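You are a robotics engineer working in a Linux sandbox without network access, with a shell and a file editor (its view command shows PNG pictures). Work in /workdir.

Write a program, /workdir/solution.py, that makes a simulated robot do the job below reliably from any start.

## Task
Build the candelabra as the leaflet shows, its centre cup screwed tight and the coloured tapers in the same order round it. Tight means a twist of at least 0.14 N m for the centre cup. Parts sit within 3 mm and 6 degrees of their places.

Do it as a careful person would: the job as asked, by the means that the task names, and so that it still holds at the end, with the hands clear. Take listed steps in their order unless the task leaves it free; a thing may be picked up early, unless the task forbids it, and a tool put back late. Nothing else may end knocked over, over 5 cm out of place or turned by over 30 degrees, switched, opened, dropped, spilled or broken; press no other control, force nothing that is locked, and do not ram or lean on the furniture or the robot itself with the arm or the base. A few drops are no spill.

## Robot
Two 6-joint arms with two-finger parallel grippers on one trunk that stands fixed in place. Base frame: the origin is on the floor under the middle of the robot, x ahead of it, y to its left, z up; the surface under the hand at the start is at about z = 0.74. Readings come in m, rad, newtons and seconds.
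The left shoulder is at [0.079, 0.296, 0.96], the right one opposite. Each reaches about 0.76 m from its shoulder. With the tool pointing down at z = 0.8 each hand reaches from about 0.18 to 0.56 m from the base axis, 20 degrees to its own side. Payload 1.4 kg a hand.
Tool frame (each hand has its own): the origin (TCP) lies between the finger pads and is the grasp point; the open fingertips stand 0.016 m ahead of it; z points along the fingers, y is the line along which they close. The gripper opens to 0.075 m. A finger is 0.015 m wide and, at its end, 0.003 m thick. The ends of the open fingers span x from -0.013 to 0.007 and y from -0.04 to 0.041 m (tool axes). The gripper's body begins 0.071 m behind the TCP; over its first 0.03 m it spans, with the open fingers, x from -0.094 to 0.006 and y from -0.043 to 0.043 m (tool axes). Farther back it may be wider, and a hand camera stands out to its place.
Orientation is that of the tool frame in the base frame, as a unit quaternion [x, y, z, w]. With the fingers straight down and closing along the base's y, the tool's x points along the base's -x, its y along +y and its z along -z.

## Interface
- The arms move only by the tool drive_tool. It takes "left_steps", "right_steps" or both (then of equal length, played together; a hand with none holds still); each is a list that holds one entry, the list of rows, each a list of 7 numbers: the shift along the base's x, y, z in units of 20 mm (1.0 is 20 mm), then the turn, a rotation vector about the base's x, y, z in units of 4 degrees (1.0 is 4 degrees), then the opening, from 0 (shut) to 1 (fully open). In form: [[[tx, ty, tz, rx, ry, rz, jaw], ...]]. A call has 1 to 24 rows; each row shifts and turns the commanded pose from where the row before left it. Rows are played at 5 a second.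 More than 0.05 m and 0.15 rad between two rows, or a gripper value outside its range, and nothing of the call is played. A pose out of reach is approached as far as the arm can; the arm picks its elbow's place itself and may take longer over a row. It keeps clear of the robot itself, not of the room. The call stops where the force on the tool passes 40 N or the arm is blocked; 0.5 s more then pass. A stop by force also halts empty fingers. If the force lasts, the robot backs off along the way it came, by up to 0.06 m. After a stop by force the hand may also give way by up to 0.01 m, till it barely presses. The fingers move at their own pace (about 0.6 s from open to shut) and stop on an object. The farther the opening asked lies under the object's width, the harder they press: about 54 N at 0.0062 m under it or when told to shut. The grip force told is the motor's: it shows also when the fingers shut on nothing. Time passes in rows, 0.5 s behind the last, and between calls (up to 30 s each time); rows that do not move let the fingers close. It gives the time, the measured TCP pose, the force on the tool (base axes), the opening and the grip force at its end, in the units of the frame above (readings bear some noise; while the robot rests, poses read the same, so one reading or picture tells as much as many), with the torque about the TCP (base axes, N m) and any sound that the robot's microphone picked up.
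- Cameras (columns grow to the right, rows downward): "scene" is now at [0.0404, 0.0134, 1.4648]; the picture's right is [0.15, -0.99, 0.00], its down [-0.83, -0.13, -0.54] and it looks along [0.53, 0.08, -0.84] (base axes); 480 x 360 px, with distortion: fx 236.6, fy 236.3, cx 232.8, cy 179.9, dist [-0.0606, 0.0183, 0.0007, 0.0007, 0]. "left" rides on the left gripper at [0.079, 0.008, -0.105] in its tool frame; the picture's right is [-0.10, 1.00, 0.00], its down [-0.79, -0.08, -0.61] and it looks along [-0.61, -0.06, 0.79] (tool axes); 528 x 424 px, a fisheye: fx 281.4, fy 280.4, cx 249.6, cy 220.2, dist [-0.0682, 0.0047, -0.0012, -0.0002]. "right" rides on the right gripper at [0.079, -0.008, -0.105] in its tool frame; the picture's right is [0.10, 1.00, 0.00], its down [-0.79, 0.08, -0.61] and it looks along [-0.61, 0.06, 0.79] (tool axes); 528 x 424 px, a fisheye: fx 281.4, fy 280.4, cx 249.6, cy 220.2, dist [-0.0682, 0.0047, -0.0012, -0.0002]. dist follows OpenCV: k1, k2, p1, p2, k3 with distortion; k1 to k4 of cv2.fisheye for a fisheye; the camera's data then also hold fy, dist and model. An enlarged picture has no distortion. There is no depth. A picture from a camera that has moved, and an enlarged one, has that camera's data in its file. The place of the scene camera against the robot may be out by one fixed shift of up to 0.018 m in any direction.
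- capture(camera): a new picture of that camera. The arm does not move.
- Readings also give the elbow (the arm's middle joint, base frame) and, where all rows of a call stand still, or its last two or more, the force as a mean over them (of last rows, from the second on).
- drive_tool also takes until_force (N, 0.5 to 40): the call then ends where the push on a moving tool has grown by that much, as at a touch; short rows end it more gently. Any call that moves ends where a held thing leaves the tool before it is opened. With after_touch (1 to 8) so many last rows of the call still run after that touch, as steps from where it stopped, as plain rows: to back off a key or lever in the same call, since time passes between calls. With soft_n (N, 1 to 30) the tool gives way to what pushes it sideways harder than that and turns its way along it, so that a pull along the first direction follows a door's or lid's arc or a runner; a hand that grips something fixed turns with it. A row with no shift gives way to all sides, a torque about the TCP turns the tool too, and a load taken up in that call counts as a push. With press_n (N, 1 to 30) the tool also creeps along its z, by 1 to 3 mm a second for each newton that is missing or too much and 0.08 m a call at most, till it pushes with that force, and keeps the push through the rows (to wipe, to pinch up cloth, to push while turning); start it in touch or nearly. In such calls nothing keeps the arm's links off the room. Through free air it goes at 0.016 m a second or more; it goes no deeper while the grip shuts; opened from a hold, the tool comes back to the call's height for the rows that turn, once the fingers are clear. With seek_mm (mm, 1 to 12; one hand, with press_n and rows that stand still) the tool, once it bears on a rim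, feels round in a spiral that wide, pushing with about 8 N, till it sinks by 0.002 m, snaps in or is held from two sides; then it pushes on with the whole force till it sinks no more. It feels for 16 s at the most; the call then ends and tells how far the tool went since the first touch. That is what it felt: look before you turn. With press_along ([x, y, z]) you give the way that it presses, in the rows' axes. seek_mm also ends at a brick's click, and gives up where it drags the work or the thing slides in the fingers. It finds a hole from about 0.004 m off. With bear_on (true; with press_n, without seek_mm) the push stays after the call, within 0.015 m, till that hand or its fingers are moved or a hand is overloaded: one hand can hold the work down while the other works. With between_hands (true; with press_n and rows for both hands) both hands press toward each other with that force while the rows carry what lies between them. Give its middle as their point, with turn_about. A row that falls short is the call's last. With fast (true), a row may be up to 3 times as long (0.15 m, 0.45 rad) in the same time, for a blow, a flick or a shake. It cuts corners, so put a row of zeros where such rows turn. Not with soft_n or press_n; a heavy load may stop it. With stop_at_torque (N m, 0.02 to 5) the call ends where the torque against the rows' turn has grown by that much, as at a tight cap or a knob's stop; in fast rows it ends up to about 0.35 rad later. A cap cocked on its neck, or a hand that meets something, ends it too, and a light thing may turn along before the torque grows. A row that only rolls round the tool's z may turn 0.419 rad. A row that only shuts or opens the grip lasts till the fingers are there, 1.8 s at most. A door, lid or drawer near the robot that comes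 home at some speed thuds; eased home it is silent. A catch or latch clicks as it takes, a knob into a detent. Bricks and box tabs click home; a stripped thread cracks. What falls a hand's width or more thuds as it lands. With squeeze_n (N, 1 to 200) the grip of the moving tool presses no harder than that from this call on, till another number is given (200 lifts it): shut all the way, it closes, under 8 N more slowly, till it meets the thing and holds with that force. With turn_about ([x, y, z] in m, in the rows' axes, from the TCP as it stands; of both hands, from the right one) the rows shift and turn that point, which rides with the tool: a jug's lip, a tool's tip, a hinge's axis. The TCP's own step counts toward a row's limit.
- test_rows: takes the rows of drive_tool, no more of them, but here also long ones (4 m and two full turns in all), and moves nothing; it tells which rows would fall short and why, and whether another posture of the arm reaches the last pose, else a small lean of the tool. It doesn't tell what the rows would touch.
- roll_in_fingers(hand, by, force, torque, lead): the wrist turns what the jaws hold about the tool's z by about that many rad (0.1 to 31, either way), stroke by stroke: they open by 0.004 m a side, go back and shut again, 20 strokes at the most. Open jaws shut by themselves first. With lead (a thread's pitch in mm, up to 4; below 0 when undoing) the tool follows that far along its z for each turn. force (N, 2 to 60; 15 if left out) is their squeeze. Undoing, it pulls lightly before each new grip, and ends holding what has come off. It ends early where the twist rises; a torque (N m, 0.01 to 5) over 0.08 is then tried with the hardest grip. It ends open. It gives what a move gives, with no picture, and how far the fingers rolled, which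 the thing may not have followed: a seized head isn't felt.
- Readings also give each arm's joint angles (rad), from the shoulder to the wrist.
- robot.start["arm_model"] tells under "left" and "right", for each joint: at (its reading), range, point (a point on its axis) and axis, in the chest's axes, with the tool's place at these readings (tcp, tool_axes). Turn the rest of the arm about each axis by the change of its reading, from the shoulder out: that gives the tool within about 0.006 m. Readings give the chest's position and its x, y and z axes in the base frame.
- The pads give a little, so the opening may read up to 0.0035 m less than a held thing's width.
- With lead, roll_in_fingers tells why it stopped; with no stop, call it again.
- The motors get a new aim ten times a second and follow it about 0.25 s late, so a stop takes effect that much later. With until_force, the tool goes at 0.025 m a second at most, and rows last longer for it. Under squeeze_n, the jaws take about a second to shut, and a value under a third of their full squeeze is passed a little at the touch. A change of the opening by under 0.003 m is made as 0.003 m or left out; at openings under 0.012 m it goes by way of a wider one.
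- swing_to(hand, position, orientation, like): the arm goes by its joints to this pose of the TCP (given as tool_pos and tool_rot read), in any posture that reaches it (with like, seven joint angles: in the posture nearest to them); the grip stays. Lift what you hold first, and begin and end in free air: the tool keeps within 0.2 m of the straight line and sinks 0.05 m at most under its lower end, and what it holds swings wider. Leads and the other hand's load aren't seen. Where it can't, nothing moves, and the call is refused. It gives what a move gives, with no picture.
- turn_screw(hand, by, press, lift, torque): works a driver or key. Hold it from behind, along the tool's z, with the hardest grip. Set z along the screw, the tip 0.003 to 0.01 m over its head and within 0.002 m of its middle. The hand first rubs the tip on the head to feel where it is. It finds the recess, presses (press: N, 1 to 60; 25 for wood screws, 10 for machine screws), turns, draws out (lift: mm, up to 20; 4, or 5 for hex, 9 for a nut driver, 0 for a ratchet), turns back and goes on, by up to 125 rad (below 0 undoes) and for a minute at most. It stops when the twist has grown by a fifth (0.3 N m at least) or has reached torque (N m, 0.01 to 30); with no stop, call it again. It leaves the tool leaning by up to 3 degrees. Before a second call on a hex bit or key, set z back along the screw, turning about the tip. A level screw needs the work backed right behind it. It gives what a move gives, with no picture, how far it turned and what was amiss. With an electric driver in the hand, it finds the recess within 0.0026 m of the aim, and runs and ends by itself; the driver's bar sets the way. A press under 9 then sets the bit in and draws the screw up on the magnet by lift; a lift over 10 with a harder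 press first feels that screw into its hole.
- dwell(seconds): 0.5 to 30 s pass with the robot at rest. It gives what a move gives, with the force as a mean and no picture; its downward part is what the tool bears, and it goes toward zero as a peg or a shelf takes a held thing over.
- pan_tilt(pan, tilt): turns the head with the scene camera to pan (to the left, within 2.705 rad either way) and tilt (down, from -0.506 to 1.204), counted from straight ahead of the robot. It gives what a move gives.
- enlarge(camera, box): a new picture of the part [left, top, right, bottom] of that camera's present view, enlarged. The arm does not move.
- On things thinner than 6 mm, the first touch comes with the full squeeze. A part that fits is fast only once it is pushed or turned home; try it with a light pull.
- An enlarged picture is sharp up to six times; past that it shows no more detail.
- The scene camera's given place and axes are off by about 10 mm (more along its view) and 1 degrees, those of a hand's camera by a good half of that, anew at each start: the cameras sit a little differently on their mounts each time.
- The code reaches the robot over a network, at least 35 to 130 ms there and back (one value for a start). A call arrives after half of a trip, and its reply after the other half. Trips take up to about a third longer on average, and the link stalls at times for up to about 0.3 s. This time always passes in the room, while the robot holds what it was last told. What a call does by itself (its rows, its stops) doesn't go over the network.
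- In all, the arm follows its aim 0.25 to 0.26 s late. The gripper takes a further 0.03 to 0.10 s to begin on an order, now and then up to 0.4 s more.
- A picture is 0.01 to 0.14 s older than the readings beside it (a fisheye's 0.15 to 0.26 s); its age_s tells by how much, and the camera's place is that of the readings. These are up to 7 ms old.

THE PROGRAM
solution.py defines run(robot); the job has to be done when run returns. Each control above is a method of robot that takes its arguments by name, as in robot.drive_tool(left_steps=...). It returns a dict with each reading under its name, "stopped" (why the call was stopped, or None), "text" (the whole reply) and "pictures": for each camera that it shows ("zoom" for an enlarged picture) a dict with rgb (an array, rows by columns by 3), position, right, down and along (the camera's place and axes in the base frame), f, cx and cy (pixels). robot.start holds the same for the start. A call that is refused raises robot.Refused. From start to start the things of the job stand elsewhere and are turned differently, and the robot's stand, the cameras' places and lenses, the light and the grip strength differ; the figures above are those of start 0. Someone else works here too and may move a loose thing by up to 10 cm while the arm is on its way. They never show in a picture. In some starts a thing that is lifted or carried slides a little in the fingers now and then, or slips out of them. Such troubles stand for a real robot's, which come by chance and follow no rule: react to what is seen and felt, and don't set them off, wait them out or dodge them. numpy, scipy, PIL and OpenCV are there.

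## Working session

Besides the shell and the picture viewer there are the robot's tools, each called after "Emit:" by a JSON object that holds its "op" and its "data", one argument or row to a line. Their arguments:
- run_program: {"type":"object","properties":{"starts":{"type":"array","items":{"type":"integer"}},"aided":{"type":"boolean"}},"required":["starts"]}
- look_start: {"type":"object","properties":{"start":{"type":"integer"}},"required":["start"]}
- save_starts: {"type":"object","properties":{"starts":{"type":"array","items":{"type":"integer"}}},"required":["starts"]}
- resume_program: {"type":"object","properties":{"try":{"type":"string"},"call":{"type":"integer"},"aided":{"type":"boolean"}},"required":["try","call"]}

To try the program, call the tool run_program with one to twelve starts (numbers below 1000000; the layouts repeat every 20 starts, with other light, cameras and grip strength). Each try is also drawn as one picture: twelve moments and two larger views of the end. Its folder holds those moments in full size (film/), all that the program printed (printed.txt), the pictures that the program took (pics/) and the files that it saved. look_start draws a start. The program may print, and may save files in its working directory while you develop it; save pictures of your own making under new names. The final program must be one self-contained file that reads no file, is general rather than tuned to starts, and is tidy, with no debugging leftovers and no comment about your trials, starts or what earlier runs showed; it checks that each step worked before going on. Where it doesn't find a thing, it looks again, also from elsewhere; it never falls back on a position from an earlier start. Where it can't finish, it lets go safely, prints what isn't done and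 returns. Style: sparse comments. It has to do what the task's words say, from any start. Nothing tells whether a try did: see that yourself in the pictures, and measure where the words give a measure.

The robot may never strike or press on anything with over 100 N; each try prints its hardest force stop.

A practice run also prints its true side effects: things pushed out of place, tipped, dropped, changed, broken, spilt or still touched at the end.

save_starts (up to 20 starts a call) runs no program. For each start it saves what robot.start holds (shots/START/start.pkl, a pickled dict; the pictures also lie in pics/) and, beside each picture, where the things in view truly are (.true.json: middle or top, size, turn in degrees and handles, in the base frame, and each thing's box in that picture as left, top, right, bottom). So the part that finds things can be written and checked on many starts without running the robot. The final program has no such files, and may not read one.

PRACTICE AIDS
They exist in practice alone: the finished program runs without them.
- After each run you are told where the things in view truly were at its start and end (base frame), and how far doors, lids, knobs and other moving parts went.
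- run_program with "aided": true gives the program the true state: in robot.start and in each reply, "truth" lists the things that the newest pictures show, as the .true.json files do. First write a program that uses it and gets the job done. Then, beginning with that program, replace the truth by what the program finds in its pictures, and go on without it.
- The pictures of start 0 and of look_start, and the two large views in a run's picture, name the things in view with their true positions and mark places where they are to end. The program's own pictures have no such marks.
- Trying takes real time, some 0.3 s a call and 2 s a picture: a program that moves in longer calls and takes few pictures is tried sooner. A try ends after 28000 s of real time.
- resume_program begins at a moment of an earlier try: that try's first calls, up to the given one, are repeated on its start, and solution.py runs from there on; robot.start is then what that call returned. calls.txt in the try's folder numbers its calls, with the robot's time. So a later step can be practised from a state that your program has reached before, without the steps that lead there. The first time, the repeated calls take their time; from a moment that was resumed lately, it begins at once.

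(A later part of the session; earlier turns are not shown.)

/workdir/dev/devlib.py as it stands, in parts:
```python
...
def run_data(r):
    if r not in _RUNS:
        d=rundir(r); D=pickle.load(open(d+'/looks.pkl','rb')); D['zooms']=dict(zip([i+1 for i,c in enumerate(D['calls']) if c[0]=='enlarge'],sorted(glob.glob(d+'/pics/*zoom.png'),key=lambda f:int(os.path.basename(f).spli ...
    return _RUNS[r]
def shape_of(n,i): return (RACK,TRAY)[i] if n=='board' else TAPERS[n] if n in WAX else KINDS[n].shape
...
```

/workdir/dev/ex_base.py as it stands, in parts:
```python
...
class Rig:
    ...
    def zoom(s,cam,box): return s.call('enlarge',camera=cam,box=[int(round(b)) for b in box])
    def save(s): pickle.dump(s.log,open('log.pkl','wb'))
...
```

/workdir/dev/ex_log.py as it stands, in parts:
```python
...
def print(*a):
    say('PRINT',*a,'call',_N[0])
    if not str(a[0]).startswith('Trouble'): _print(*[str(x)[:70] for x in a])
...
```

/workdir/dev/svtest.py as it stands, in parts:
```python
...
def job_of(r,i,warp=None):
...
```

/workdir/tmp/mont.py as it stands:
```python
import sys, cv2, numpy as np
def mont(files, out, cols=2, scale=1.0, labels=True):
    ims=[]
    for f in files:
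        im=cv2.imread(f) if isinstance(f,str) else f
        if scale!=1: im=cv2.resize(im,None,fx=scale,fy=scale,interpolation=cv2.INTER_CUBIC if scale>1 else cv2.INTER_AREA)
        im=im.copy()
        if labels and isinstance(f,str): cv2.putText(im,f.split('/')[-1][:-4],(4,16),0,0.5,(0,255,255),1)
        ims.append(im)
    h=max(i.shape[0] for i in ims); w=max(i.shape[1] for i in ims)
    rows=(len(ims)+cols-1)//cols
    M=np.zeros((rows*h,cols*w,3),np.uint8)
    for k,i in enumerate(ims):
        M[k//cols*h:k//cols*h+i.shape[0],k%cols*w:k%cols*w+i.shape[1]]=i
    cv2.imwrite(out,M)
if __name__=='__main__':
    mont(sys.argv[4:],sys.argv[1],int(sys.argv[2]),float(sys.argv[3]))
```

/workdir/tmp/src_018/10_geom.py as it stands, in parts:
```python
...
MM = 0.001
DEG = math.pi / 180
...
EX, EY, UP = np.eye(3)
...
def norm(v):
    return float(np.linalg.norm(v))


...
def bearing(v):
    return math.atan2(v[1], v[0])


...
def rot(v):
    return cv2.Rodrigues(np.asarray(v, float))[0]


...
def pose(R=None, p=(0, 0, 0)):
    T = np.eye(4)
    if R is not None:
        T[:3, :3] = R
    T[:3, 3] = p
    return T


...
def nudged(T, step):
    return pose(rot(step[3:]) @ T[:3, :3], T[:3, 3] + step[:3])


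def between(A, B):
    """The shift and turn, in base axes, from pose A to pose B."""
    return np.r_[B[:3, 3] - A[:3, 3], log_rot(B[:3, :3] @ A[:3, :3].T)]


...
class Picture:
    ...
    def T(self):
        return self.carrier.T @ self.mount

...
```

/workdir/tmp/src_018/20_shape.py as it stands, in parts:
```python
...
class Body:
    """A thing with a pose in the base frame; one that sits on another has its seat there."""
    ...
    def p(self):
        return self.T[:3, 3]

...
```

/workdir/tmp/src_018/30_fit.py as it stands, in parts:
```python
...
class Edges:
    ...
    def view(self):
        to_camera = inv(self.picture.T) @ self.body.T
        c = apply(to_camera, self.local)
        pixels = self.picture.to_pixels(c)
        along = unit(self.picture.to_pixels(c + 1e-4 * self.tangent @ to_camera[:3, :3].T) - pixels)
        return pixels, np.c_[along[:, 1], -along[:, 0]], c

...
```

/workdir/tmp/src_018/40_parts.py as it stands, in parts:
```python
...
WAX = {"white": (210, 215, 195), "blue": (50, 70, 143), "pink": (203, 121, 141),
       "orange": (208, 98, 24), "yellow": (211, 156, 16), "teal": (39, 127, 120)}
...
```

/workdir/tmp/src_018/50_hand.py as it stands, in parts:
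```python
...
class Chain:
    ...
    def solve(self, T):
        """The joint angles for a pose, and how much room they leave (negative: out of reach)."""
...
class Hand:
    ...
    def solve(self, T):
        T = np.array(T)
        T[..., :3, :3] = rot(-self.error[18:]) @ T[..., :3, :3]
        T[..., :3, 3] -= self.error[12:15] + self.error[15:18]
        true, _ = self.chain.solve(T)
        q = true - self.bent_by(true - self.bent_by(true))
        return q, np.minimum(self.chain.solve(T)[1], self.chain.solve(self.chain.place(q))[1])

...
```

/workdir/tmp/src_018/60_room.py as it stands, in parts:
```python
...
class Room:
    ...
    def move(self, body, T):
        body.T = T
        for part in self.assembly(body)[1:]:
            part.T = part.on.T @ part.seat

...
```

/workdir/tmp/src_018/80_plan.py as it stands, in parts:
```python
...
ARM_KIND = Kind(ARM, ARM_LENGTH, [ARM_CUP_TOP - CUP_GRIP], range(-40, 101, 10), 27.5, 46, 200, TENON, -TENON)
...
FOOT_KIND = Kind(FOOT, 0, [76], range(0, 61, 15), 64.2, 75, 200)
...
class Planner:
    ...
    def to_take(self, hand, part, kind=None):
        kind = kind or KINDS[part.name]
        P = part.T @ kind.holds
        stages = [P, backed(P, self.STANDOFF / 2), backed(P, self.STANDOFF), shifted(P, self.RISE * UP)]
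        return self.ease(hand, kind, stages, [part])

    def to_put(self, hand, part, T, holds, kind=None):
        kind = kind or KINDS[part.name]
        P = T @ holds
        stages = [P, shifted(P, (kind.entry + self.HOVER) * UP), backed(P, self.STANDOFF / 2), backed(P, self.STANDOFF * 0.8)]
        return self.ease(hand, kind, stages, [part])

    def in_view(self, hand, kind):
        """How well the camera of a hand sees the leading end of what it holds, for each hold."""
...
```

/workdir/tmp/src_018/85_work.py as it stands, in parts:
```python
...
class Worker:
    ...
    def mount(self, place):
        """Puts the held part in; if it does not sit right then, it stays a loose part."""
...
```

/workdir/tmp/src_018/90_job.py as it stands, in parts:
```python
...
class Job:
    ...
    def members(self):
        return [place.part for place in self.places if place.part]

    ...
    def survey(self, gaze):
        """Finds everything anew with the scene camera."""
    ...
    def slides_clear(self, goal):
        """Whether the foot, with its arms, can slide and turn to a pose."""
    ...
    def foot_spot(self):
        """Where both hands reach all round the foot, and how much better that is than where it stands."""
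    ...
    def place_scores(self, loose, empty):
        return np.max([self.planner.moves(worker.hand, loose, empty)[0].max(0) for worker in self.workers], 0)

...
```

```bash
cd /workdir; sed -n '60,200p' dev/devlib.py; cat dev/svtest.py | head -50
```

```text
def load_pic(f):
    j=json.load(open(f[:-4]+'.json')); j=j.get('camera_data',j); return {**j,'rgb':cv2.imread(f)[...,::-1].copy()}
_LAST=[None]; _grade=Fit.grade
def _g(self): _grade(self); _LAST[0]=self
Fit.grade=_g
_RUNS={}
def run_data(r):
    if r not in _RUNS:
        d=rundir(r); D=pickle.load(open(d+'/looks.pkl','rb')); D['zooms']=dict(zip([i+1 for i,c in enumerate(D['calls']) if c[0]=='enlarge'],sorted(glob.glob(d+'/pics/*zoom.png'),key=lambda f:int(os.path.basename(f).split('_')[0])))); _RUNS[r]=D
    return _RUNS[r]
def shape_of(n,i): return (RACK,TRAY)[i] if n=='board' else TAPERS[n] if n in WAX else KINDS[n].shape
def rebuild(r,call):
    D=run_data(r); rec=[x for x in D['looks'] if x['call']==call][0]
    class R: start=D['start']
    link=Link(R); room=Room(link); h=Hand(link,rec['side'])
    B=[Body(n,shape_of(n,i),T.copy(),db,None,None if seat is None else seat.copy()) for i,(n,T,db,on,seat) in enumerate(rec['state'])]
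    for b,s in zip(B,rec['state']):
        b.on=None if s[3] in (None,-2) else (B+[h.body])[s[3]]
        if b.on is h.body: h.held=b
    room.boards,room.parts=B[:2],B[2:]; h.joints=lambda:rec['q']; h.q=rec['q']; link.readings[h.side+'_gripper_width']=rec['width']; h.update()
    h.error,h.doubt,h.view.mount,h.body.T=rec['error'].copy(),rec['doubt'].copy(),rec['mount'],rec['T0'].copy()
    if h.held: h.held.T=h.T@h.held.seat
    rgb=np.clip(cv2.imread(D['zooms'][call])[...,::-1]*rec['gain'],0,255).astype(np.uint8)
    h.picture=lambda *a,**k: Picture({**rec['cam'],'rgb':rgb},h.body,h.view.mount)
    if rec.get('above'):
        A=rec['above']; room.head.T=A['head'].copy(); rgb2=np.clip(cv2.imread(D['zooms'][call+1])[...,::-1]*rec['gain2'],0,255).astype(np.uint8)
        room.picture=lambda *a: Picture({'rgb':rgb2,'f':A['f'][0],'cx':A['centre'][0],'cy':A['centre'][1]},room.head,A['mount'])
    elif len(rec['args'][0])>1: rec['args']=(rec['args'][0][:1],{})
    w=Worker(h,room,Planner(room)); w.grip=h.held and KINDS[h.held.name]
    return w,B[rec['target']],rec
def redo(r,call):
    w,t,rec=rebuild(r,call)
    try: w.look(t,*rec['args'][0],**rec['args'][1])
    except Failed as e: print('LOST',e)
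    return _LAST[0],w
def mosaic_of(r,i=0):
    D=run_data(r); s=D['surveys'][i]
    class R: start=D['start']
    link=Link(R); room=Room(link); room.head.T=s['head'].copy()
    rgb=cv2.imread(rundir(r)+'/m%04d.png'%s['call'])[...,::-1].copy(); rgb[grown(opened((rgb==(112,145,119)).all(-1),3),3)]=(90,60,120)
    return link,room,Picture({'rgb':rgb,'f':s['f'][0],'cx':s['centre'][0],'cy':s['centre'][1]},room.head,s['mount']),s
exec(open('/workdir/dev/devlib.py').read())
# svtest.py [run:index ...] : runs Job.survey on recorded mosaics
from multiprocessing import Pool
def job_of(r,i,warp=None):
    link,room,pic,s=mosaic_of(r,i)
    if warp: pic=Picture({'rgb':warp(pic.rgb),'f':pic.f[0],'cx':pic.centre[0],'cy':pic.centre[1]},room.head,pic.mount)
    class R: start=run_data(r)['start']
    job=Job(R); job.room=room; job.planner.room=room; room.mosaic=lambda: pic; room.turn_head=lambda *a:None
    for w in job.workers: w.park=w.recover=lambda:None; w.room=room
    job.read_leaflet=lambda card:None
    P=s['parts']; foot=[T for n,T,on in P if n=='foot']
    if foot: job.foot.T=foot[0].copy()
    for pl in job.places:
        if pl.on:
            for n,T,on in P:
                if on==pl.on.name and (n==pl.name or pl.name is None and n in WAX) and norm(T[:3,3]-pl.T[:3,3])<4*MM:
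                    pl.part=Body(n,shape_of(n,0),T.copy(),SEATED,pl.on,inv(pl.on.T)@T)
    held=[n for n,T,on in P if on in HANDS]
    return job,pic,s,held
def one(a):
    r,i=a[:2]; warp=WARPS[a[2]] if len(a)>2 else None
    job,pic,s,held=job_of(r,i,warp); m=len(job.members()); t=time.time()
    try: job.survey(())
    except Failed as e: return f'{a} FAILED {e}'
    want={'arm':5,'dish':6,'centre cup':1,'foot':1,**dict.fromkeys(WAX,1)}
    for n in [b.name for b in job.room.parts]+held: want[n]-=1
    miss={k:v for k,v in want.items() if v}
    if os.environ.get('DRAW'): cv2.imwrite('/workdir/tmp/sv_%s_%d.png'%(r,i),overlay(pic,job.room.parts+job.room.boards,(),1,True,40))
    return f'{a} miss {miss} members {len(job.members())}/{m} {time.time()-t:.0f}s' if miss or m!=len(job.members()) else None
def gam(g,k): return lambda rgb: np.clip((rgb/128.)**g*128*np.array(k),0,255).astype(np.uint8)
WARPS={'hi':gam(1.2,(1.05,1.02,1)),'lo':gam(.82,(.97,1,1.02))}
if __name__=='__main__':
    if sys.argv[1:] and ':' in sys.argv[1]: L=[(a.split(':')[0],int(a.split(':')[1])) for a in sys.argv[1:]]
    else:
        L=[]
        for d in sorted(sum([glob.glob(f'/workdir/runs/{p}*/looks.pkl') for p in sys.argv[1:] or ['014','016']],[])):
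            r=d.split('/')[-2]; n=len(run_data(r)['surveys']); L+=[(r,int(i)) for i in sorted(set(np.linspace(0,n-1,min(n,4)).astype(int)))]
            if os.environ.get('WARP'): L+=[(r,0,'hi'),(r,0,'lo')]
    with Pool(2) as p:
        out=[o for o in p.map(one,L,1) if o]
    print(len(L),'surveys');print('\n'.join(out))
```

```bash
cd /workdir; cat > dev/state.py <<'E'
exec(open('/workdir/dev/svtest.py').read().split("if __name__")[0])
def job_at(r,call):
    """A Job in the state just before the look of that call (fixtures from the first survey)."""
    D=run_data(r); i=[k for k,s in enumerate(D['surveys']) if 'found' in s][0]
    job,pic,s,_=job_of(r,i); job.survey(()); room=job.room
    rec=[x for x in D['looks'] if x['call']<=call][-1]
    B=[Body(n,shape_of(n,i),T.copy(),db,None,None if seat is None else seat.copy()) for i,(n,T,db,on,seat) in enumerate(rec['state'])]
    for w in job.workers:
        h=w.hand; mine=[x for x in D['looks'] if x['side']==h.side]; x=([y for y in mine if y['call']<=call] or mine or [None])[-1 if any(y['call']<=call for y in mine) else 0]
        if x: h.error,h.view.mount=x['error'].copy(),x['mount']
    h=[w.hand for w in job.workers if w.hand.side==rec['side']][0]
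    h.q=rec['q']; h.body.T=rec['T0'].copy()
    for b,s in zip(B,rec['state']):
        b.on=None if s[3] in (None,-2) else (B+[h.body])[s[3]]
        if b.on is h.body: h.held=b
    room.boards,room.parts=B[:2],B[2:]
    job.foot=[b for b in B if b.name=='foot'][0]; job.arms[0].base.part=job.foot
    for pl in job.places:
        pl.part=None
        if pl.on:
            for b in B:
                if b.on is pl.on and (b.name==pl.name or pl.name is None and b.name in WAX) and norm(b.p-pl.T[:3,3])<4*MM: pl.part=b
    return job,rec
E
cat > tmp/t1.py <<'E'
exec(open('/workdir/dev/state.py').read())
for r,c in (('018_start51',81),('018_start41',163),('018_start40',45),('018_start46',45)):
    job,rec=job_at(r,c); pl=job.planner; h=job.workers[0].hand
    loose=[b for b in job.room.parts if b.name=='arm' and not b in job.members()]; empty=[p for p in job.arms if not p.part]
    print(r,job.foot.p,'spot',job.foot_spot(),'scores',job.place_scores(loose,empty).round(2),'yaw',[round(bearing(p.T[:3,0])/DEG) for p in empty])
    print(' mount',h.view.mount[:3,3]/MM, 'take',[pl.to_take(h,b).max().round(2) for b in loose],'put',[pl.to_put(h,loose[0],p.T,ARM_KIND.holds).max().round(2) for p in empty])
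    v=pl.in_view(h,ARM_KIND)*ARM_KIND.merit; t=pl.to_take(h,loose[2])
    print(' spins  ',' '.join('%3d'%a for a in range(0,360,15)))
    for i in (3,4,5,6,7,8): print(' lean%3d'%(-40+10*i),' '.join('%3s'%('%d/%d'%(min(9,10*a),min(9,10*b))) for a,b in zip(v[i],t[i])))
E
python3 tmp/t1.py
```

```text
018_start51 [0.4259 0.1021 0.7399] spot (array([0.39, 0.09, 0.74]), np.float64(0.04381635197033168)) scores [1.   1.   0.89 0.42 0.88] yaw [65, 137, -151, -79, -7]
 mount [  77.4803    9.8488 -104.0493] take [np.float64(1.0), np.float64(1.0), np.float64(1.0), np.float64(1.0), np.float64(0.98)] put [np.float64(1.0), np.float64(1.0), np.float64(1.0), np.float64(1.0), np.float64(1.0)]
 spins     0  15  30  45  60  75  90 105 120 135 150 165 180 195 210 225 240 255 270 285 300 315 330 345
 lean-10 0/0 0/0 0/0 5/1 9/3 9/0 9/0 9/0 9/0 5/0 0/0 0/0 5/0 4/3 0/2 0/0 9/0 9/0 9/0 9/0 9/0 8/0 3/0 0/0
 lean  0 0/0 0/0 0/0 4/2 9/5 9/0 9/0 9/0 9/0 8/0 0/0 0/0 5/0 4/2 0/2 5/1 9/0 9/0 9/0 9/0 9/0 8/0 0/0 0/0
 lean 10 0/4 0/3 0/3 0/3 7/1 9/0 9/0 9/0 9/0 8/0 4/0 0/0 5/0 4/0 0/1 8/3 9/6 9/7 9/7 9/8 9/8 5/5 0/4 0/4
 lean 20 0/5 0/5 0/4 0/0 5/0 9/0 9/0 9/0 9/0 8/0 7/0 0/0 5/0 4/0 2/0 8/4 9/9 9/9 9/9 9/9 9/9 5/8 0/5 0/5
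 lean 30 0/5 0/5 0/3 0/0 3/0 9/0 9/0 9/0 9/0 8/0 7/0 4/0 5/0 6/0 7/0 8/2 9/9 9/9 9/9 9/9 7/9 3/6 0/4 0/5
 lean 40 0/5 0/4 0/1 0/0 1/0 9/0 9/0 9/0 9/0 8/0 7/0 6/0 5/0 6/0 7/0 8/0 9/7 9/9 9/9 7/9 7/7 4/4 0/1 0/4
018_start41 [ 0.418  -0.0022  0.7398] spot (array([0.4 , 0.01, 0.74]), np.float64(0.02552796442793981)) scores [0.98 1.   0.77 0.28 0.1 ] yaw [24, 96, 168, -120, -48]
 mount [ 76.6533  11.3142 -99.6089] take [np.float64(1.0), np.float64(1.0), np.float64(1.0), np.float64(1.0), np.float64(1.0)] put [np.float64(1.0), np.float64(1.0), np.float64(1.0), np.float64(1.0), np.float64(1.0)]
 spins     0  15  30  45  60  75  90 105 120 135 150 165 180 195 210 225 240 255 270 285 300 315 330 345
 lean-10 0/5 0/6 0/1 6/0 9/0 9/0 9/0 9/0 9/0 8/0 0/1 0/6 5/5 4/2 0/0 0/0 9/0 9/0 9/0 9/0 9/0 8/0 3/0 0/2
 lean  0 0/5 0/5 0/0 4/0 9/0 9/0 9/0 9/0 9/0 8/0 2/0 0/5 5/5 4/4 0/2 5/2 9/2 9/0 9/0 9/0 9/2 8/2 0/2 0/4
 lean 10 0/5 0/4 0/0 0/0 7/0 9/0 9/0 9/0 9/0 8/0 4/0 0/4 5/5 4/5 0/5 5/6 9/9 9/9 9/9 9/9 9/9 5/6 0/5 0/5
 lean 20 0/4 0/1 0/0 0/0 5/0 9/0 9/0 9/0 9/0 8/0 7/0 0/1 5/4 4/5 2/5 8/8 9/9 9/9 9/9 9/9 9/9 5/8 0/5 0/5
 lean 30 0/3 0/0 0/0 0/0 3/0 9/0 9/0 9/0 9/0 8/0 7/0 4/0 5/3 6/5 7/4 8/6 9/9 9/9 9/9 9/9 7/9 3/6 0/4 0/5
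 lean 40 0/0 0/0 0/0 0/0 3/0 9/0 9/0 9/0 9/0 8/0 7/0 6/0 5/0 6/4 7/1 8/4 9/7 9/9 9/9 7/9 5/7 4/4 0/1 0/4
018_start40 [0.3382 0.1637 0.7399] spot (array([0.32, 0.15, 0.74]), np.float64(0.033466227807196325)) scores [1.   0.99 0.5  0.74 1.  ] yaw [73, 145, -143, -71, 1]
 mount [  74.2609    6.3942 -104.0602] take [np.float64(1.0), np.float64(1.0), np.float64(1.0), np.float64(1.0), np.float64(1.0)] put [np.float64(1.0), np.float64(1.0), np.float64(1.0), np.float64(1.0), np.float64(1.0)]
 spins     0  15  30  45  60  75  90 105 120 135 150 165 180 195 210 225 240 255 270 285 300 315 330 345
 lean-10 0/3 0/4 0/3 5/2 9/0 9/0 9/0 9/0 9/0 5/0 0/0 0/0 5/5 4/5 0/2 0/1 9/0 9/0 9/0 9/0 9/0 8/0 3/0 0/0
 lean  0 0/5 0/5 0/3 1/3 9/0 9/0 9/0 9/0 9/0 8/0 0/0 0/0 5/3 4/5 0/3 5/4 9/5 9/7 9/6 9/5 9/4 8/3 0/2 0/4
 lean 10 0/5 0/5 0/4 0/2 7/0 9/0 9/0 9/0 9/0 8/0 2/0 0/0 5/1 4/5 0/5 8/6 9/9 9/9 9/9 9/9 9/9 5/6 0/5 0/5
 lean 20 0/5 0/5 0/4 0/0 5/0 9/0 9/0 9/0 9/0 8/0 4/0 0/0 5/0 4/4 2/5 8/8 9/9 9/9 9/9 9/9 9/9 3/8 0/5 0/5
 lean 30 0/5 0/5 0/1 0/0 1/0 9/0 9/0 9/0 9/0 8/0 7/0 0/0 5/0 6/2 4/4 8/6 9/9 9/9 9/9 9/9 9/9 3/6 0/4 0/5
 lean 40 0/5 0/4 0/0 0/0 1/0 9/0 9/0 9/0 9/0 8/0 7/0 4/0 5/0 6/0 7/1 8/4 9/7 9/9 9/9 7/9 7/7 3/4 0/1 0/4
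018_start46 [0.3667 0.1102 0.7398] spot (array([0.36, 0.16, 0.74]), np.float64(0.2044258033084554)) scores [1.   1.   1.   0.59 1.  ] yaw [-31, 41, 113, -175, -103]
 mount [  82.5357   10.1121 -111.9413] take [np.float64(1.0), np.float64(1.0), np.float64(1.0), np.float64(1.0), np.float64(1.0)] put [np.float64(1.0), np.float64(1.0), np.float64(1.0), np.float64(1.0), np.float64(1.0)]
 spins     0  15  30  45  60  75  90 105 120 135 150 165 180 195 210 225 240 255 270 285 300 315 330 345
 lean-10 0/3 0/5 2/3 6/1 9/0 9/0 9/0 9/0 9/0 5/0 0/0 0/2 5/6 4/5 0/2 0/0 9/0 9/0 9/0 9/0 9/0 8/0 6/0 0/0
 lean  0 0/5 0/5 0/3 4/1 9/0 9/0 9/0 9/0 9/0 8/0 0/0 0/0 5/5 4/5 0/3 5/3 9/5 9/6 9/6 9/6 9/4 8/3 3/2 0/4
 lean 10 0/5 0/5 0/4 1/0 9/0 9/0 9/0 9/0 9/0 8/0 4/0 0/0 5/4 4/5 0/5 8/6 9/9 9/9 9/9 9/9 9/9 8/6 1/5 0/5
 lean 20 0/5 0/5 0/3 0/0 7/0 9/0 9/0 9/0 9/0 8/0 7/0 0/0 5/2 4/4 2/5 8/8 9/9 9/9 9/9 9/9 9/9 6/8 0/5 0/5
 lean 30 0/5 0/4 0/0 0/0 5/0 9/0 9/0 9/0 9/0 8/0 7/0 4/0 5/0 6/3 7/4 8/6 9/9 9/9 9/9 9/9 9/9 6/6 0/4 0/5
 lean 40 0/5 0/2 0/0 0/0 4/0 9/0 9/0 9/0 9/0 8/0 7/0 6/0 5/0 6/0 7/1 8/4 9/7 9/9 9/9 9/9 7/7 5/4 0/1 0/4
```

```bash
cd /workdir; cat > tmp/t1.py <<'E'
exec(open('/workdir/dev/state.py').read())
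for r,c in (('018_start41',350),):
    job,rec=job_at(r,c); pl=job.planner; h=job.workers[0].hand; foot=job.foot
    loose=[b for b in job.room.parts if b.name=='arm' and not b in job.members()]; empty=[p for p in job.arms if not p.part]
    print(r,job.foot.p,'spot',job.foot_spot(),'scores',job.place_scores(loose,empty).round(2),'yaw',[round(bearing(p.T[:3,0])/DEG) for p in empty])
    print([(b.name,b.p.round(3)) for b in job.room.boards+job.room.fixtures+loose+[b for b in job.room.parts if b.name=='centre cup']])
    takes = np.array([pl.to_take(worker.hand, foot) * FOOT_KIND.merit for worker in job.workers]); print(takes.round(1).max(1))
    spot=job.foot_spot()[0]; start=foot.T
    for turn in range(-144,145,18):
        goal = pose(rot(turn * DEG * UP) @ start[:3, :3], spot); sc=job.slides_clear(goal)
        way = np.array([nudged(start, between(start, goal) * share) for share in (0.25, 0.5, 0.75)])
        job.room.move(foot, goal)
        grips = takes * [pl.to_put(w.hand, foot, goal, FOOT_KIND.holds)* (w.hand.solve(way[:, None, None] @ FOOT_KIND.holds)[1].min(0) > 0.08) for w in job.workers]
        print(turn,sc,grips.max((1,2)).round(2),job.place_scores(loose,empty).round(2)); job.room.move(foot,start)
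E
python3 tmp/t1.py;  python3 - <<'E'
from PIL import Image
import glob
fs=sorted(glob.glob('/workdir/runs/018_start41/m*.png')); print(fs)
ims=[Image.open(f).convert('RGB') for f in (fs[0],fs[7])]
zs=sorted(glob.glob('/workdir/runs/018_start41/pics/*zoom.png'))
Z=[Image.open(f).convert('RGB') for f in zs[8:13]]
o=Image.new('RGB',(max(i.width for i in ims),sum(i.height for i in ims)+200))
y=0
for i in ims: o.paste(i,(0,y)); y+=i.height
for k,z in enumerate(Z): o.paste(z.resize((260,195)),(k*260,y))
o.save('/workdir/tmp/a.png'); print(o.size)
E
```

```text
018_start41 [ 0.4136 -0.0044  0.7398] spot (array([0.4 , 0.01, 0.74]), np.float64(0.023319284649849004)) scores [0.] yaw [-49]
[('board', array([0.519, 0.263, 0.74 ])), ('board', array([ 0.5  , -0.319,  0.74 ])), ('leaflet', array([0.699, 0.056, 0.74 ])), ('clutter', array([ 0.648, -0.623,  0.74 ])), ('arm', array([0.373, 0.584, 0.747])), ('centre cup', array([0.475, 0.184, 0.748]))]
[[0.1 0.1 0.2 0.  0.  0.  0.  0.  0.  0.  0.  0.  0.  0.2 0.1 0.  0.  0.  0.  0.  0.  0.  0.  0. ]
 [0.1 0.1 0.  0.  0.  0.  0.  0.  0.  0.  0.  0.  0.  0.  0.  0.  0.  0.  0.  0.  0.  0.  0.  0. ]]
-144 True [0.04 0.  ] [0.]
-126 True [0.04 0.  ] [0.]
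-108 True [0.03 0.  ] [0.]
-90 True [0.03 0.01] [0.]
-72 True [0.03 0.01] [0.]
-54 True [0.04 0.02] [0.]
-36 True [0.05 0.02] [0.]
-18 True [0.05 0.02] [0.]
0 True [0.06 0.02] [0.]
18 True [0.08 0.02] [0.]
36 True [0.08 0.02] [0.]
54 True [0.08 0.02] [0.]
72 True [0.08 0.02] [0.]
90 True [0.08 0.02] [0.]
108 True [0.08 0.01] [0.]
126 True [0.08 0.  ] [0.]
144 True [0.08 0.  ] [0.]
['/workdir/runs/018_start41/m0014.png', '/workdir/runs/018_start41/m0025.png', '/workdir/runs/018_start41/m0036.png', '/workdir/runs/018_start41/m0052.png', '/workdir/runs/018_start41/m0066.png', '/workdir/runs/018_start41/m0080.png', '/workdir/runs/018_start41/m0093.png', '/workdir/runs/018_start41/m0103.png', '/workdir/runs/018_start41/m0348.png', '/workdir/runs/018_start41/m0368.png', '/workdir/runs/018_start41/m0393.png', '/workdir/runs/018_start41/m0418.png', '/workdir/runs/018_start41/m0441.png', '/workdir/runs/018_start41/m0464.png', '/workdir/runs/018_start41/m0482.png', '/workdir/runs/018_start41/m0502.png', '/workdir/runs/018_start41/m0526.png', '/workdir/runs/018_start41/m0546.png', '/workdir/runs/018_start41/m0569.png', '/workdir/runs/018_start41/m0597.png', '/workdir/runs/018_start41/m0622.png']
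(1377, 1387)
```

View /workdir/tmp/a.png

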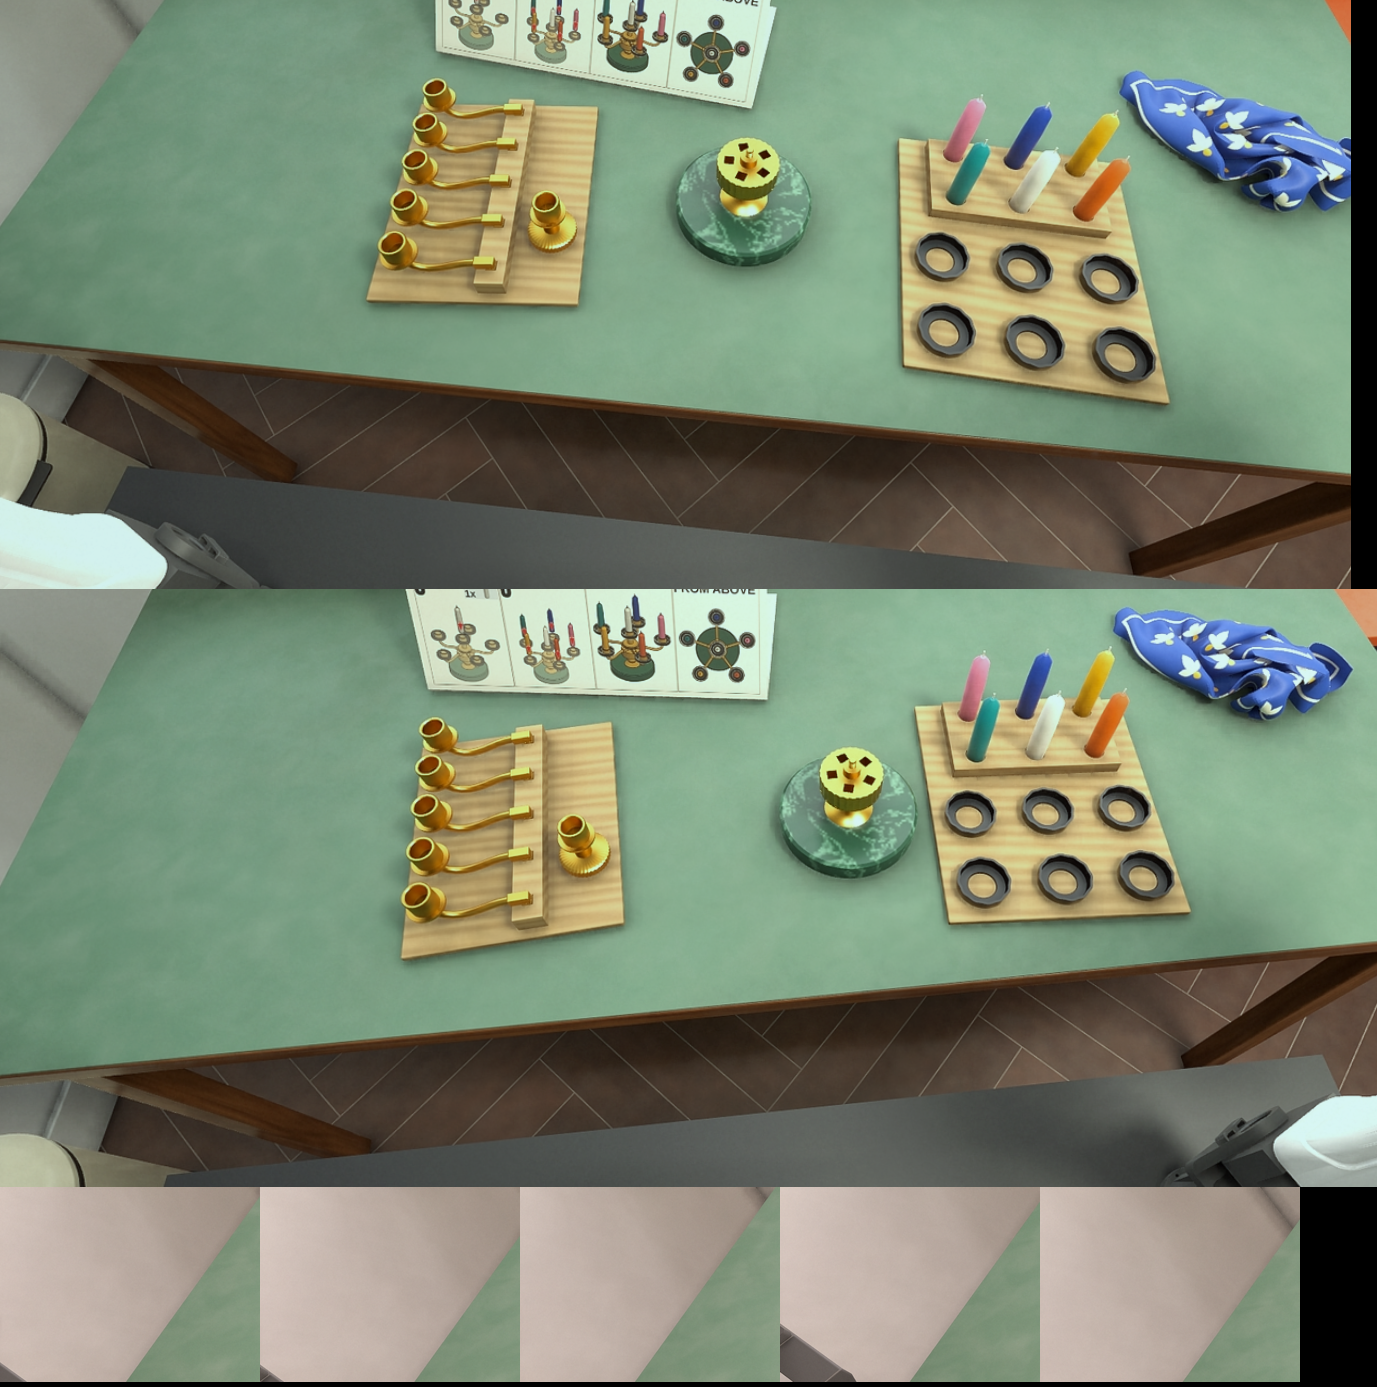

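```bash
cd /workdir; for s in 40 42 43 44 45 46 47 48 49 50; do python3 dev/sm.py 018_start$s | awk 'NR==1 || /\[|CROOKED|SOUND|l#|s#/' | cut -c1-330; done
```

```text
018_start40 S19/0 s#15 s#28 s#42 
 L centre cup t1 l30 m#282 (14 4) ok s#298 tq0.38@100.73 
 R orange t0 l30 m#744 (22 23 22) [orange does not go in.#759] S19/16 m#768 (24 23 23 8 -1) ok 
 L teal t0 l45 m#809 (22 14 -1) ok S19/18 [The candelabra is built.#835]
018_start42 S19/0 s#15 LOST#18 [foot?.#18] S19/0 s#26 LOST#29 [foot?.#29] S19/0 s#37 s#50 
 L centre cup t1 l30 m#262 (12 15 4) ok s#283 tq0.34@99.44 tq0.32@99.45 tq0.51@99.62 
 R orange t0 l30 m#757 (20 22 22) [orange does not go in.#773] S19/17 m#781 (23 20 24) [orange does not go in.#800] S19/17 m#809 (23 22 22) [orange does not go in.#823] S19/17 m#836 (22 23 23 13 -0) ok S19/18 [The candelabra is built.#873]
018_start43 S19/0 s#15 s#30 s#42 s#54 s#66 s#78 s#91 s#103 s#115 s#127 
 L arm t3 l0 m#178 (22 20 c20 23 20 c20 24 25 21 c21) [arm does not go in.#222] S19/1 m#231 (24 12 r0) ok 
 L centre cup t1 l30 m#345 (14 7 4) ok s#364 tq0.27@100.28 tq0.27@99.96 tq0.36@99.78 
 R dish t0 l30 LOST#483 [dish?.#483] S19/6 
 R blue t1 l30 m#854 (22 22 13 -2) ok S19/18 [The candelabra is built.#886]
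018_start44 S19/0 s#15 
 L arm t3 l20 [left arm was stopped: stopped in row 6 (#101] S19/2 
 L arm t2 l20 m#119 (24 22 13 r0) ok s#141 
 L arm t3 l40 m#164 (22 22 20 c21 23 13 r0) ok l#209 S19/4 
 L centre cup t1 l30 m#269 (12 4) ok s#283 tq0.30@98.76 tq0.29@100.13 tq0.42@100.06 
 R dish t1 l15 m#515 LOST#517 [dish?.#517] S19/9 m#525 (20 26 13 2 c2 c2 c2) ok 
 R orange t1 l30 m#802 (19 25 21) [orange does not go in.#817] S19/17 m#825 (23 12 1) ok S19/18 [The candelabra is built.#850]
018_start45 S19/0 s#15 
 L arm t3 l20 m#135 (26 14 r-1) ok l#166 S19/4 
 L centre cup t1 l30 m#219 (14 9 c9 14 9 c9 13 8 4) ok s#256 tq0.27@99.95 tq0.46@100.01 
 L teal t0 l45 m#763 (23 10 -1) ok S19/18 [The candelabra is built.#789]
018_start46 S19/0 s#15 
 L arm t2 l20 m#161 (21 25 12 r0) ok l#194 S19/4 l#217 S19/4 l#237 S19/4 l#263 S19/4 l#289 S19/4 l#313 S19/4 l#338 S19/4 l#358 S19/4 l#378 S19/4 
 L centre cup t1 l30 m#469 (10 16 4) ok s#490 tq0.26@100.24 tq0.26@100.05 tq0.39@100.18 
 R dish t1 l0 m#748 (25 25 24 13) LOST#769 [arm?.#770] S19/9 m#779 (22 24 15 0) ok 
 R yellow t4 l45 LOST#908 [yellow?.#908] S19/13 
 R pink t2 l30 m#1065 (23 21 23 13 -1) ok S19/18 [The candelabra is built.#1098]
018_start47 S19/0 s#15 
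 L centre cup t1 l30 m#208 (15 6) ok s#221 tq0.42@99.67 
 R dish t1 l45 LOST#529 [dish?.#529] S19/11 l#543 S19/11 
 R pink t1 l30 m#761 (22 13 -2) ok S19/18 [The candelabra is built.#788]
018_start48 S19/0 s#15 
 L arm t90 l50 [left arm was stopped: out of reach.#32] S19/0 
 L arm t90 l50 m#90 (26 25 21 c21 22 28 23 17 r0) CROOKED 
 L centre cup t2 l30 m#306 (13 4) ok s#322 tq0.26@100.09 tq0.31@100.27 tq0.48@100.34 
 L dish t0 l30 LOST#558 [dish?.#558] S19/9 
 R dish t0 l15 m#612 [right arm was stopped: stopped in row 10#613] S19/10 
 R white t0 l30 m#703 (20 14 -2) CROOKED 
 R yellow t0 l45 LOST#784 [yellow?.#784] S19/14 
 R orange t0 l30 m#880 (21 22 22) [orange does not go in.#894] S19/16 m#902 (23 22 24) [orange does not go in.#919] S19/16 m#928 (21 21 24) [orange does not go in.#943] S19/16 m#956 (22 10 -2) ok 
 R pink t0 l30 m#986 (22 12 -2) ok S19/18 [The candelabra is built.#1013]
018_start49 S19/0 s#15 s#29 s#41 s#53 s#65 s#77 s#91 s#104 s#118 s#130 s#142 s#157 
 L centre cup t1 l30 m#338 (15 14 15 4) ok s#365 tq0.36@100.02 
 R orange t0 l30 m#826 (22 21 23) [orange does not go in.#837] S19/16 m#846 (23 23 12 -1) ok 
 L teal t0 l45 m#881 (22 13 -1) ok S19/18 [The candelabra is built.#906]
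018_start50 S19/0 s#15 
 L centre cup t0 l30 m#207 (15 13 4) ok s#227 tq0.29@99.71 tq0.28@99.42 tq0.26@99.44 tq0.50@99.61 
 R pink t1 l30 m#695 (23 13 -2) ok S19/18 [The candelabra is built.#720]
```

```bash
cd /workdir; grep -vE "^   #|route" runs/018_start42/log.txt | sed -n '/mount orange.*call 757/,/call 800/p' | cut -c1-150 | head -34; cat dev/zoom.py; cat src/40_parts.py | sed -n '/^WAX/,/^SHAPES/p' | head -40
```

```text
>> mount orange call 757
LOOK #759 ok arm moved [-1.0 -0.0 0.8] [-0.4 -3.0 1.2] held [-0.0 -0.2 0.3] [0.1 0.7 -0.1] ar0.70/172 or0.84/137 di0.72/214 ar0.59/93 ar0.74/65 0.5s
   above True [-0.8 -0.9 -0.2] ar0.66/38 or0.43/40
LOOK #764 ok arm moved [0.2 -0.8 -0.1] [0.3 1.6 -1.0] held [5.3 -0.6 -3.6] [0.4 5.1 -0.3] ar0.60/126 or0.68/181 di0.68/342 ar0.74/78 ar0.61/79 1.4s
   lower to 22.0: [-5.7 0.8 20.5] [0.4 3.4 -0.7]
   above True [0.4 0.8 0.6] ar0.43/41 or0.28/40
LOOK #769 ok arm moved [-0.4 0.0 -0.1] [0.2 -0.0 -0.4] held [7.2 0.0 -6.1] [0.0 6.7 -0.0] ar0.51/127 or0.66/179 di0.70/342 ar0.63/75 ar0.78/97 1.5s
   lower to 22.0: [-9.5 -0.5 22.3] [0.2 7.7 -0.3]
   above True [-0.3 -0.1 -0.0] ar0.71/32 or0.77/51
LOOK #772 ok arm moved [-0.3 -0.6 -1.2] [0.0 -1.3 0.9] held [-12.6 0.5 9.6] [-0.4 -11.5 0.2] ar0.73/195 or0.82/188 di0.75/314 ar0.64/73 ar0.81/105 1.3
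   lower to 22.0: [17.4 1.1 22.5] [-0.1 -10.1 0.9]
PRINT Trouble: the orange does not go in. call 773
SURVEY call 781 found 19 members 17 foot [0.398 0.063 0.739] 55  5s ['teal', 'yellow', 'orange', 'pink', 'blue']
>> mount orange call 781
LOOK #784 ok arm moved [-2.7 0.7 1.7] [-0.3 -1.4 -0.4] held [0.0 -0.2 0.3] [0.1 0.7 -0.1] ar0.73/183 or0.85/138 di0.68/213 ar0.48/49 ar0.83/117 0.6s
   above True [-0.3 1.4 1.3] ar0.78/49 or0.84/72
LOOK #789 ok arm moved [1.5 -1.5 -1.9] [0.7 2.2 -0.7] held [-0.1 -0.0 -0.0] [0.1 -0.3 -0.0] ar0.70/192 or0.84/210 di0.66/400 ar0.41/49 ar0.82/188 1.8s
   lower to 22.0: [1.6 0.4 23.4] [0.6 -3.1 -0.6]
   above True [-0.2 -2.7 -0.6] ar0.79/49 or0.35/61
LOOK #794 ok arm moved [-1.7 1.7 0.5] [-1.0 0.2 -0.3] held [4.5 -0.1 -2.7] [0.1 4.0 -0.0] ar0.66/146 or0.68/199 di0.66/379 ar0.41/50 ar0.84/170 1.5s
   lower to 22.0: [-5.4 -0.7 20.2] [-1.4 2.9 -1.2]
   above True [-0.2 1.4 1.2] ar0.75/39 or0.82/64
LOOK #799 ok arm moved [1.4 -1.7 -0.6] [0.6 -0.5 0.2] held [-4.4 0.1 2.5] [-0.1 -4.3 0.0] ar0.69/194 or0.83/204 di0.66/393 ar0.40/46 ar0.82/178 1.2s
   lower to 22.0: [6.6 0.7 24.5] [-0.7 -3.7 0.5]
PRINT Trouble: the orange does not go in. call 800
exec(open('/workdir/dev/devlib.py').read())
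# zoom.py run:call ... -> crops round the looked-at point
ims=[]; R=int(os.environ.get('R',60)); S=int(os.environ.get('S',3))
for a in sys.argv[1:]:
    r,cs=a.split(':')
    for c in cs.split(','):
        D=run_data(r); c=min((x['call'] for x in D['looks'] if x['call']>=int(c))); fit,w=redo(r,c); pic=fit.pictures[0]; rec=[x for x in D['looks'] if x['call']==c][0]
        pt=rec['args'][0][0] if rec['args'][0] else fit.shown[0].middle()
        if w.hand.held and rec['args'][0]: pt=w.hand.held.point(KINDS[w.hand.held.name].tip)
        px=pic.project(pt); im=overlay(pic,fit.shown,fit.others,S,False)
        im=cv2.getRectSubPix(im,(2*R*S,2*R*S),tuple(px*S)); cv2.putText(im,f'{r[-2:]}:{c}',(3,14),0,.5,(0,0,255),2); ims.append(im)
        ray=unit(pt-pic.T[:3,3]); print(c,'elev %.0f'%(math.asin(-ray[2])/DEG),' '.join('%s%.2f'%(b.name[:2],b.match) for b in fit.shown[:4]))
pack(ims,'/workdir/tmp/a.png',int(os.environ.get('W',1450)))
WAX = {"white": (210, 215, 195), "blue": (50, 70, 143), "pink": (203, 121, 141),
       "orange": (208, 98, 24), "yellow": (211, 156, 16), "teal": (39, 127, 120)}
HUB_TOP, SOCKET_OUT, SOCKET_HALF, STUD_TOP = 87.6, 20.0, 5.0, 108.1
TENON, BLOCK_TOP, ARM_LENGTH = 20.0, 9.7, 88.5
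ARM_CUP_TOP, CENTRE_CUP_TOP, CUP_WALL, CUP_DEPTH = 45.1, 60.0, 19.4, 18.0
CUP_SEAT, THREAD, PITCH = 100.6, 5.0, 1.25
DISH_HEIGHT, DISH_RADIUS, TAPER_RADIUS = 12.2, 27.6, 10.25


def with_cup(shape, lower, top, x=0.0):
    """Adds a flanged candle cup on top of the lower profile."""
    flange, count = top - CUP_WALL, len(lower)
    profile = [(17.9, flange - 3.7), (18.4, flange - 3.3), (18.4, flange), (13.8, flange), (13.7, top - 0.8),
               (12.9, top), (11.3, top), (10.8, top - 0.5), (10.8, top - CUP_DEPTH), (0, top - CUP_DEPTH)]
    shape.turned(lower + profile, x * MM, plain=[count + i for i in (3, 6, 7, 8)])
    shape.circle(10.8 * MM, (top - 0.4) * MM, HOLE, x * MM)
    return shape.rod((x, 0, flange), (x, 0, top), 14).rod((x, 0, flange - 6), (x, 0, flange), 18.4)


def arm_shape():
    shape = Shape(brass_tint)
    levels = ((4.65, 0), (4.65, 2.5 - TENON), (3.65, -TENON))
    shape.block(np.array([(a * w, b * w, z) for a in (-1, 1) for b in (-1, 1) for w, z in levels]) * MM)
    shape.box((-4.3, -4.68, 0), (16, 4.68, BLOCK_TOP))
    bends = [(14, 5.45), (22, 4.3), (30, 3.3), (39, 0.9), (49, -2.4), (59, -5.3), (68, -5.8), (76, -3.4),
             (82.7, 1.2), (86.7, 8), (89, 18)]
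    tube = np.array([(x, 0, z) for x, z in bends])
    shape.bent(tube * MM, 3.53 * MM)
    for a, b in ((0, 2), (2, 6), (6, 8), (8, 10)):
        shape.rod(tube[a], tube[b], 4.3)
    shape.slab((-4.7, -4.7, 0), (16, 4.7, BLOCK_TOP)).slab((-4.7, -4.7, -TENON), (4.7, 4.7, 0))
    return with_cup(shape, [(0, 17), (5, 17)], ARM_CUP_TOP, ARM_LENGTH).done()


def centre_cup_shape():
    shape = Shape(brass_tint).rod((0, 0, 0), (0, 0, 11), 26).rod((0, 0, 11), (0, 0, 35), 8.5)
    return with_cup(shape.circle(26 * MM, 8.25 * MM, CREASE), [(0, 0), (26, 0), (26, 8.2), (8.3, 14), (8.3, 32)], CENTRE_CUP_TOP).done()


def foot_shape():
```

```bash
cd /workdir; R=130 S=2 W=1600 python3 dev/zoom.py 018_start42:764,769,772 018_start48:887,892 018_start40:756
```

```text
764 elev 39 ar0.60 or0.68 di0.68 ar0.74
769 elev 38 ar0.51 or0.66 di0.70 ar0.63
772 elev 28 ar0.73 or0.82 di0.75 ar0.64
889 elev 38 ar0.67 or0.69 di0.60 ar0.46
893 elev 34 ar0.67 or0.83 di0.63 ar0.47
758 elev 40 ar0.62 or0.85 di0.64 ar0.53
```

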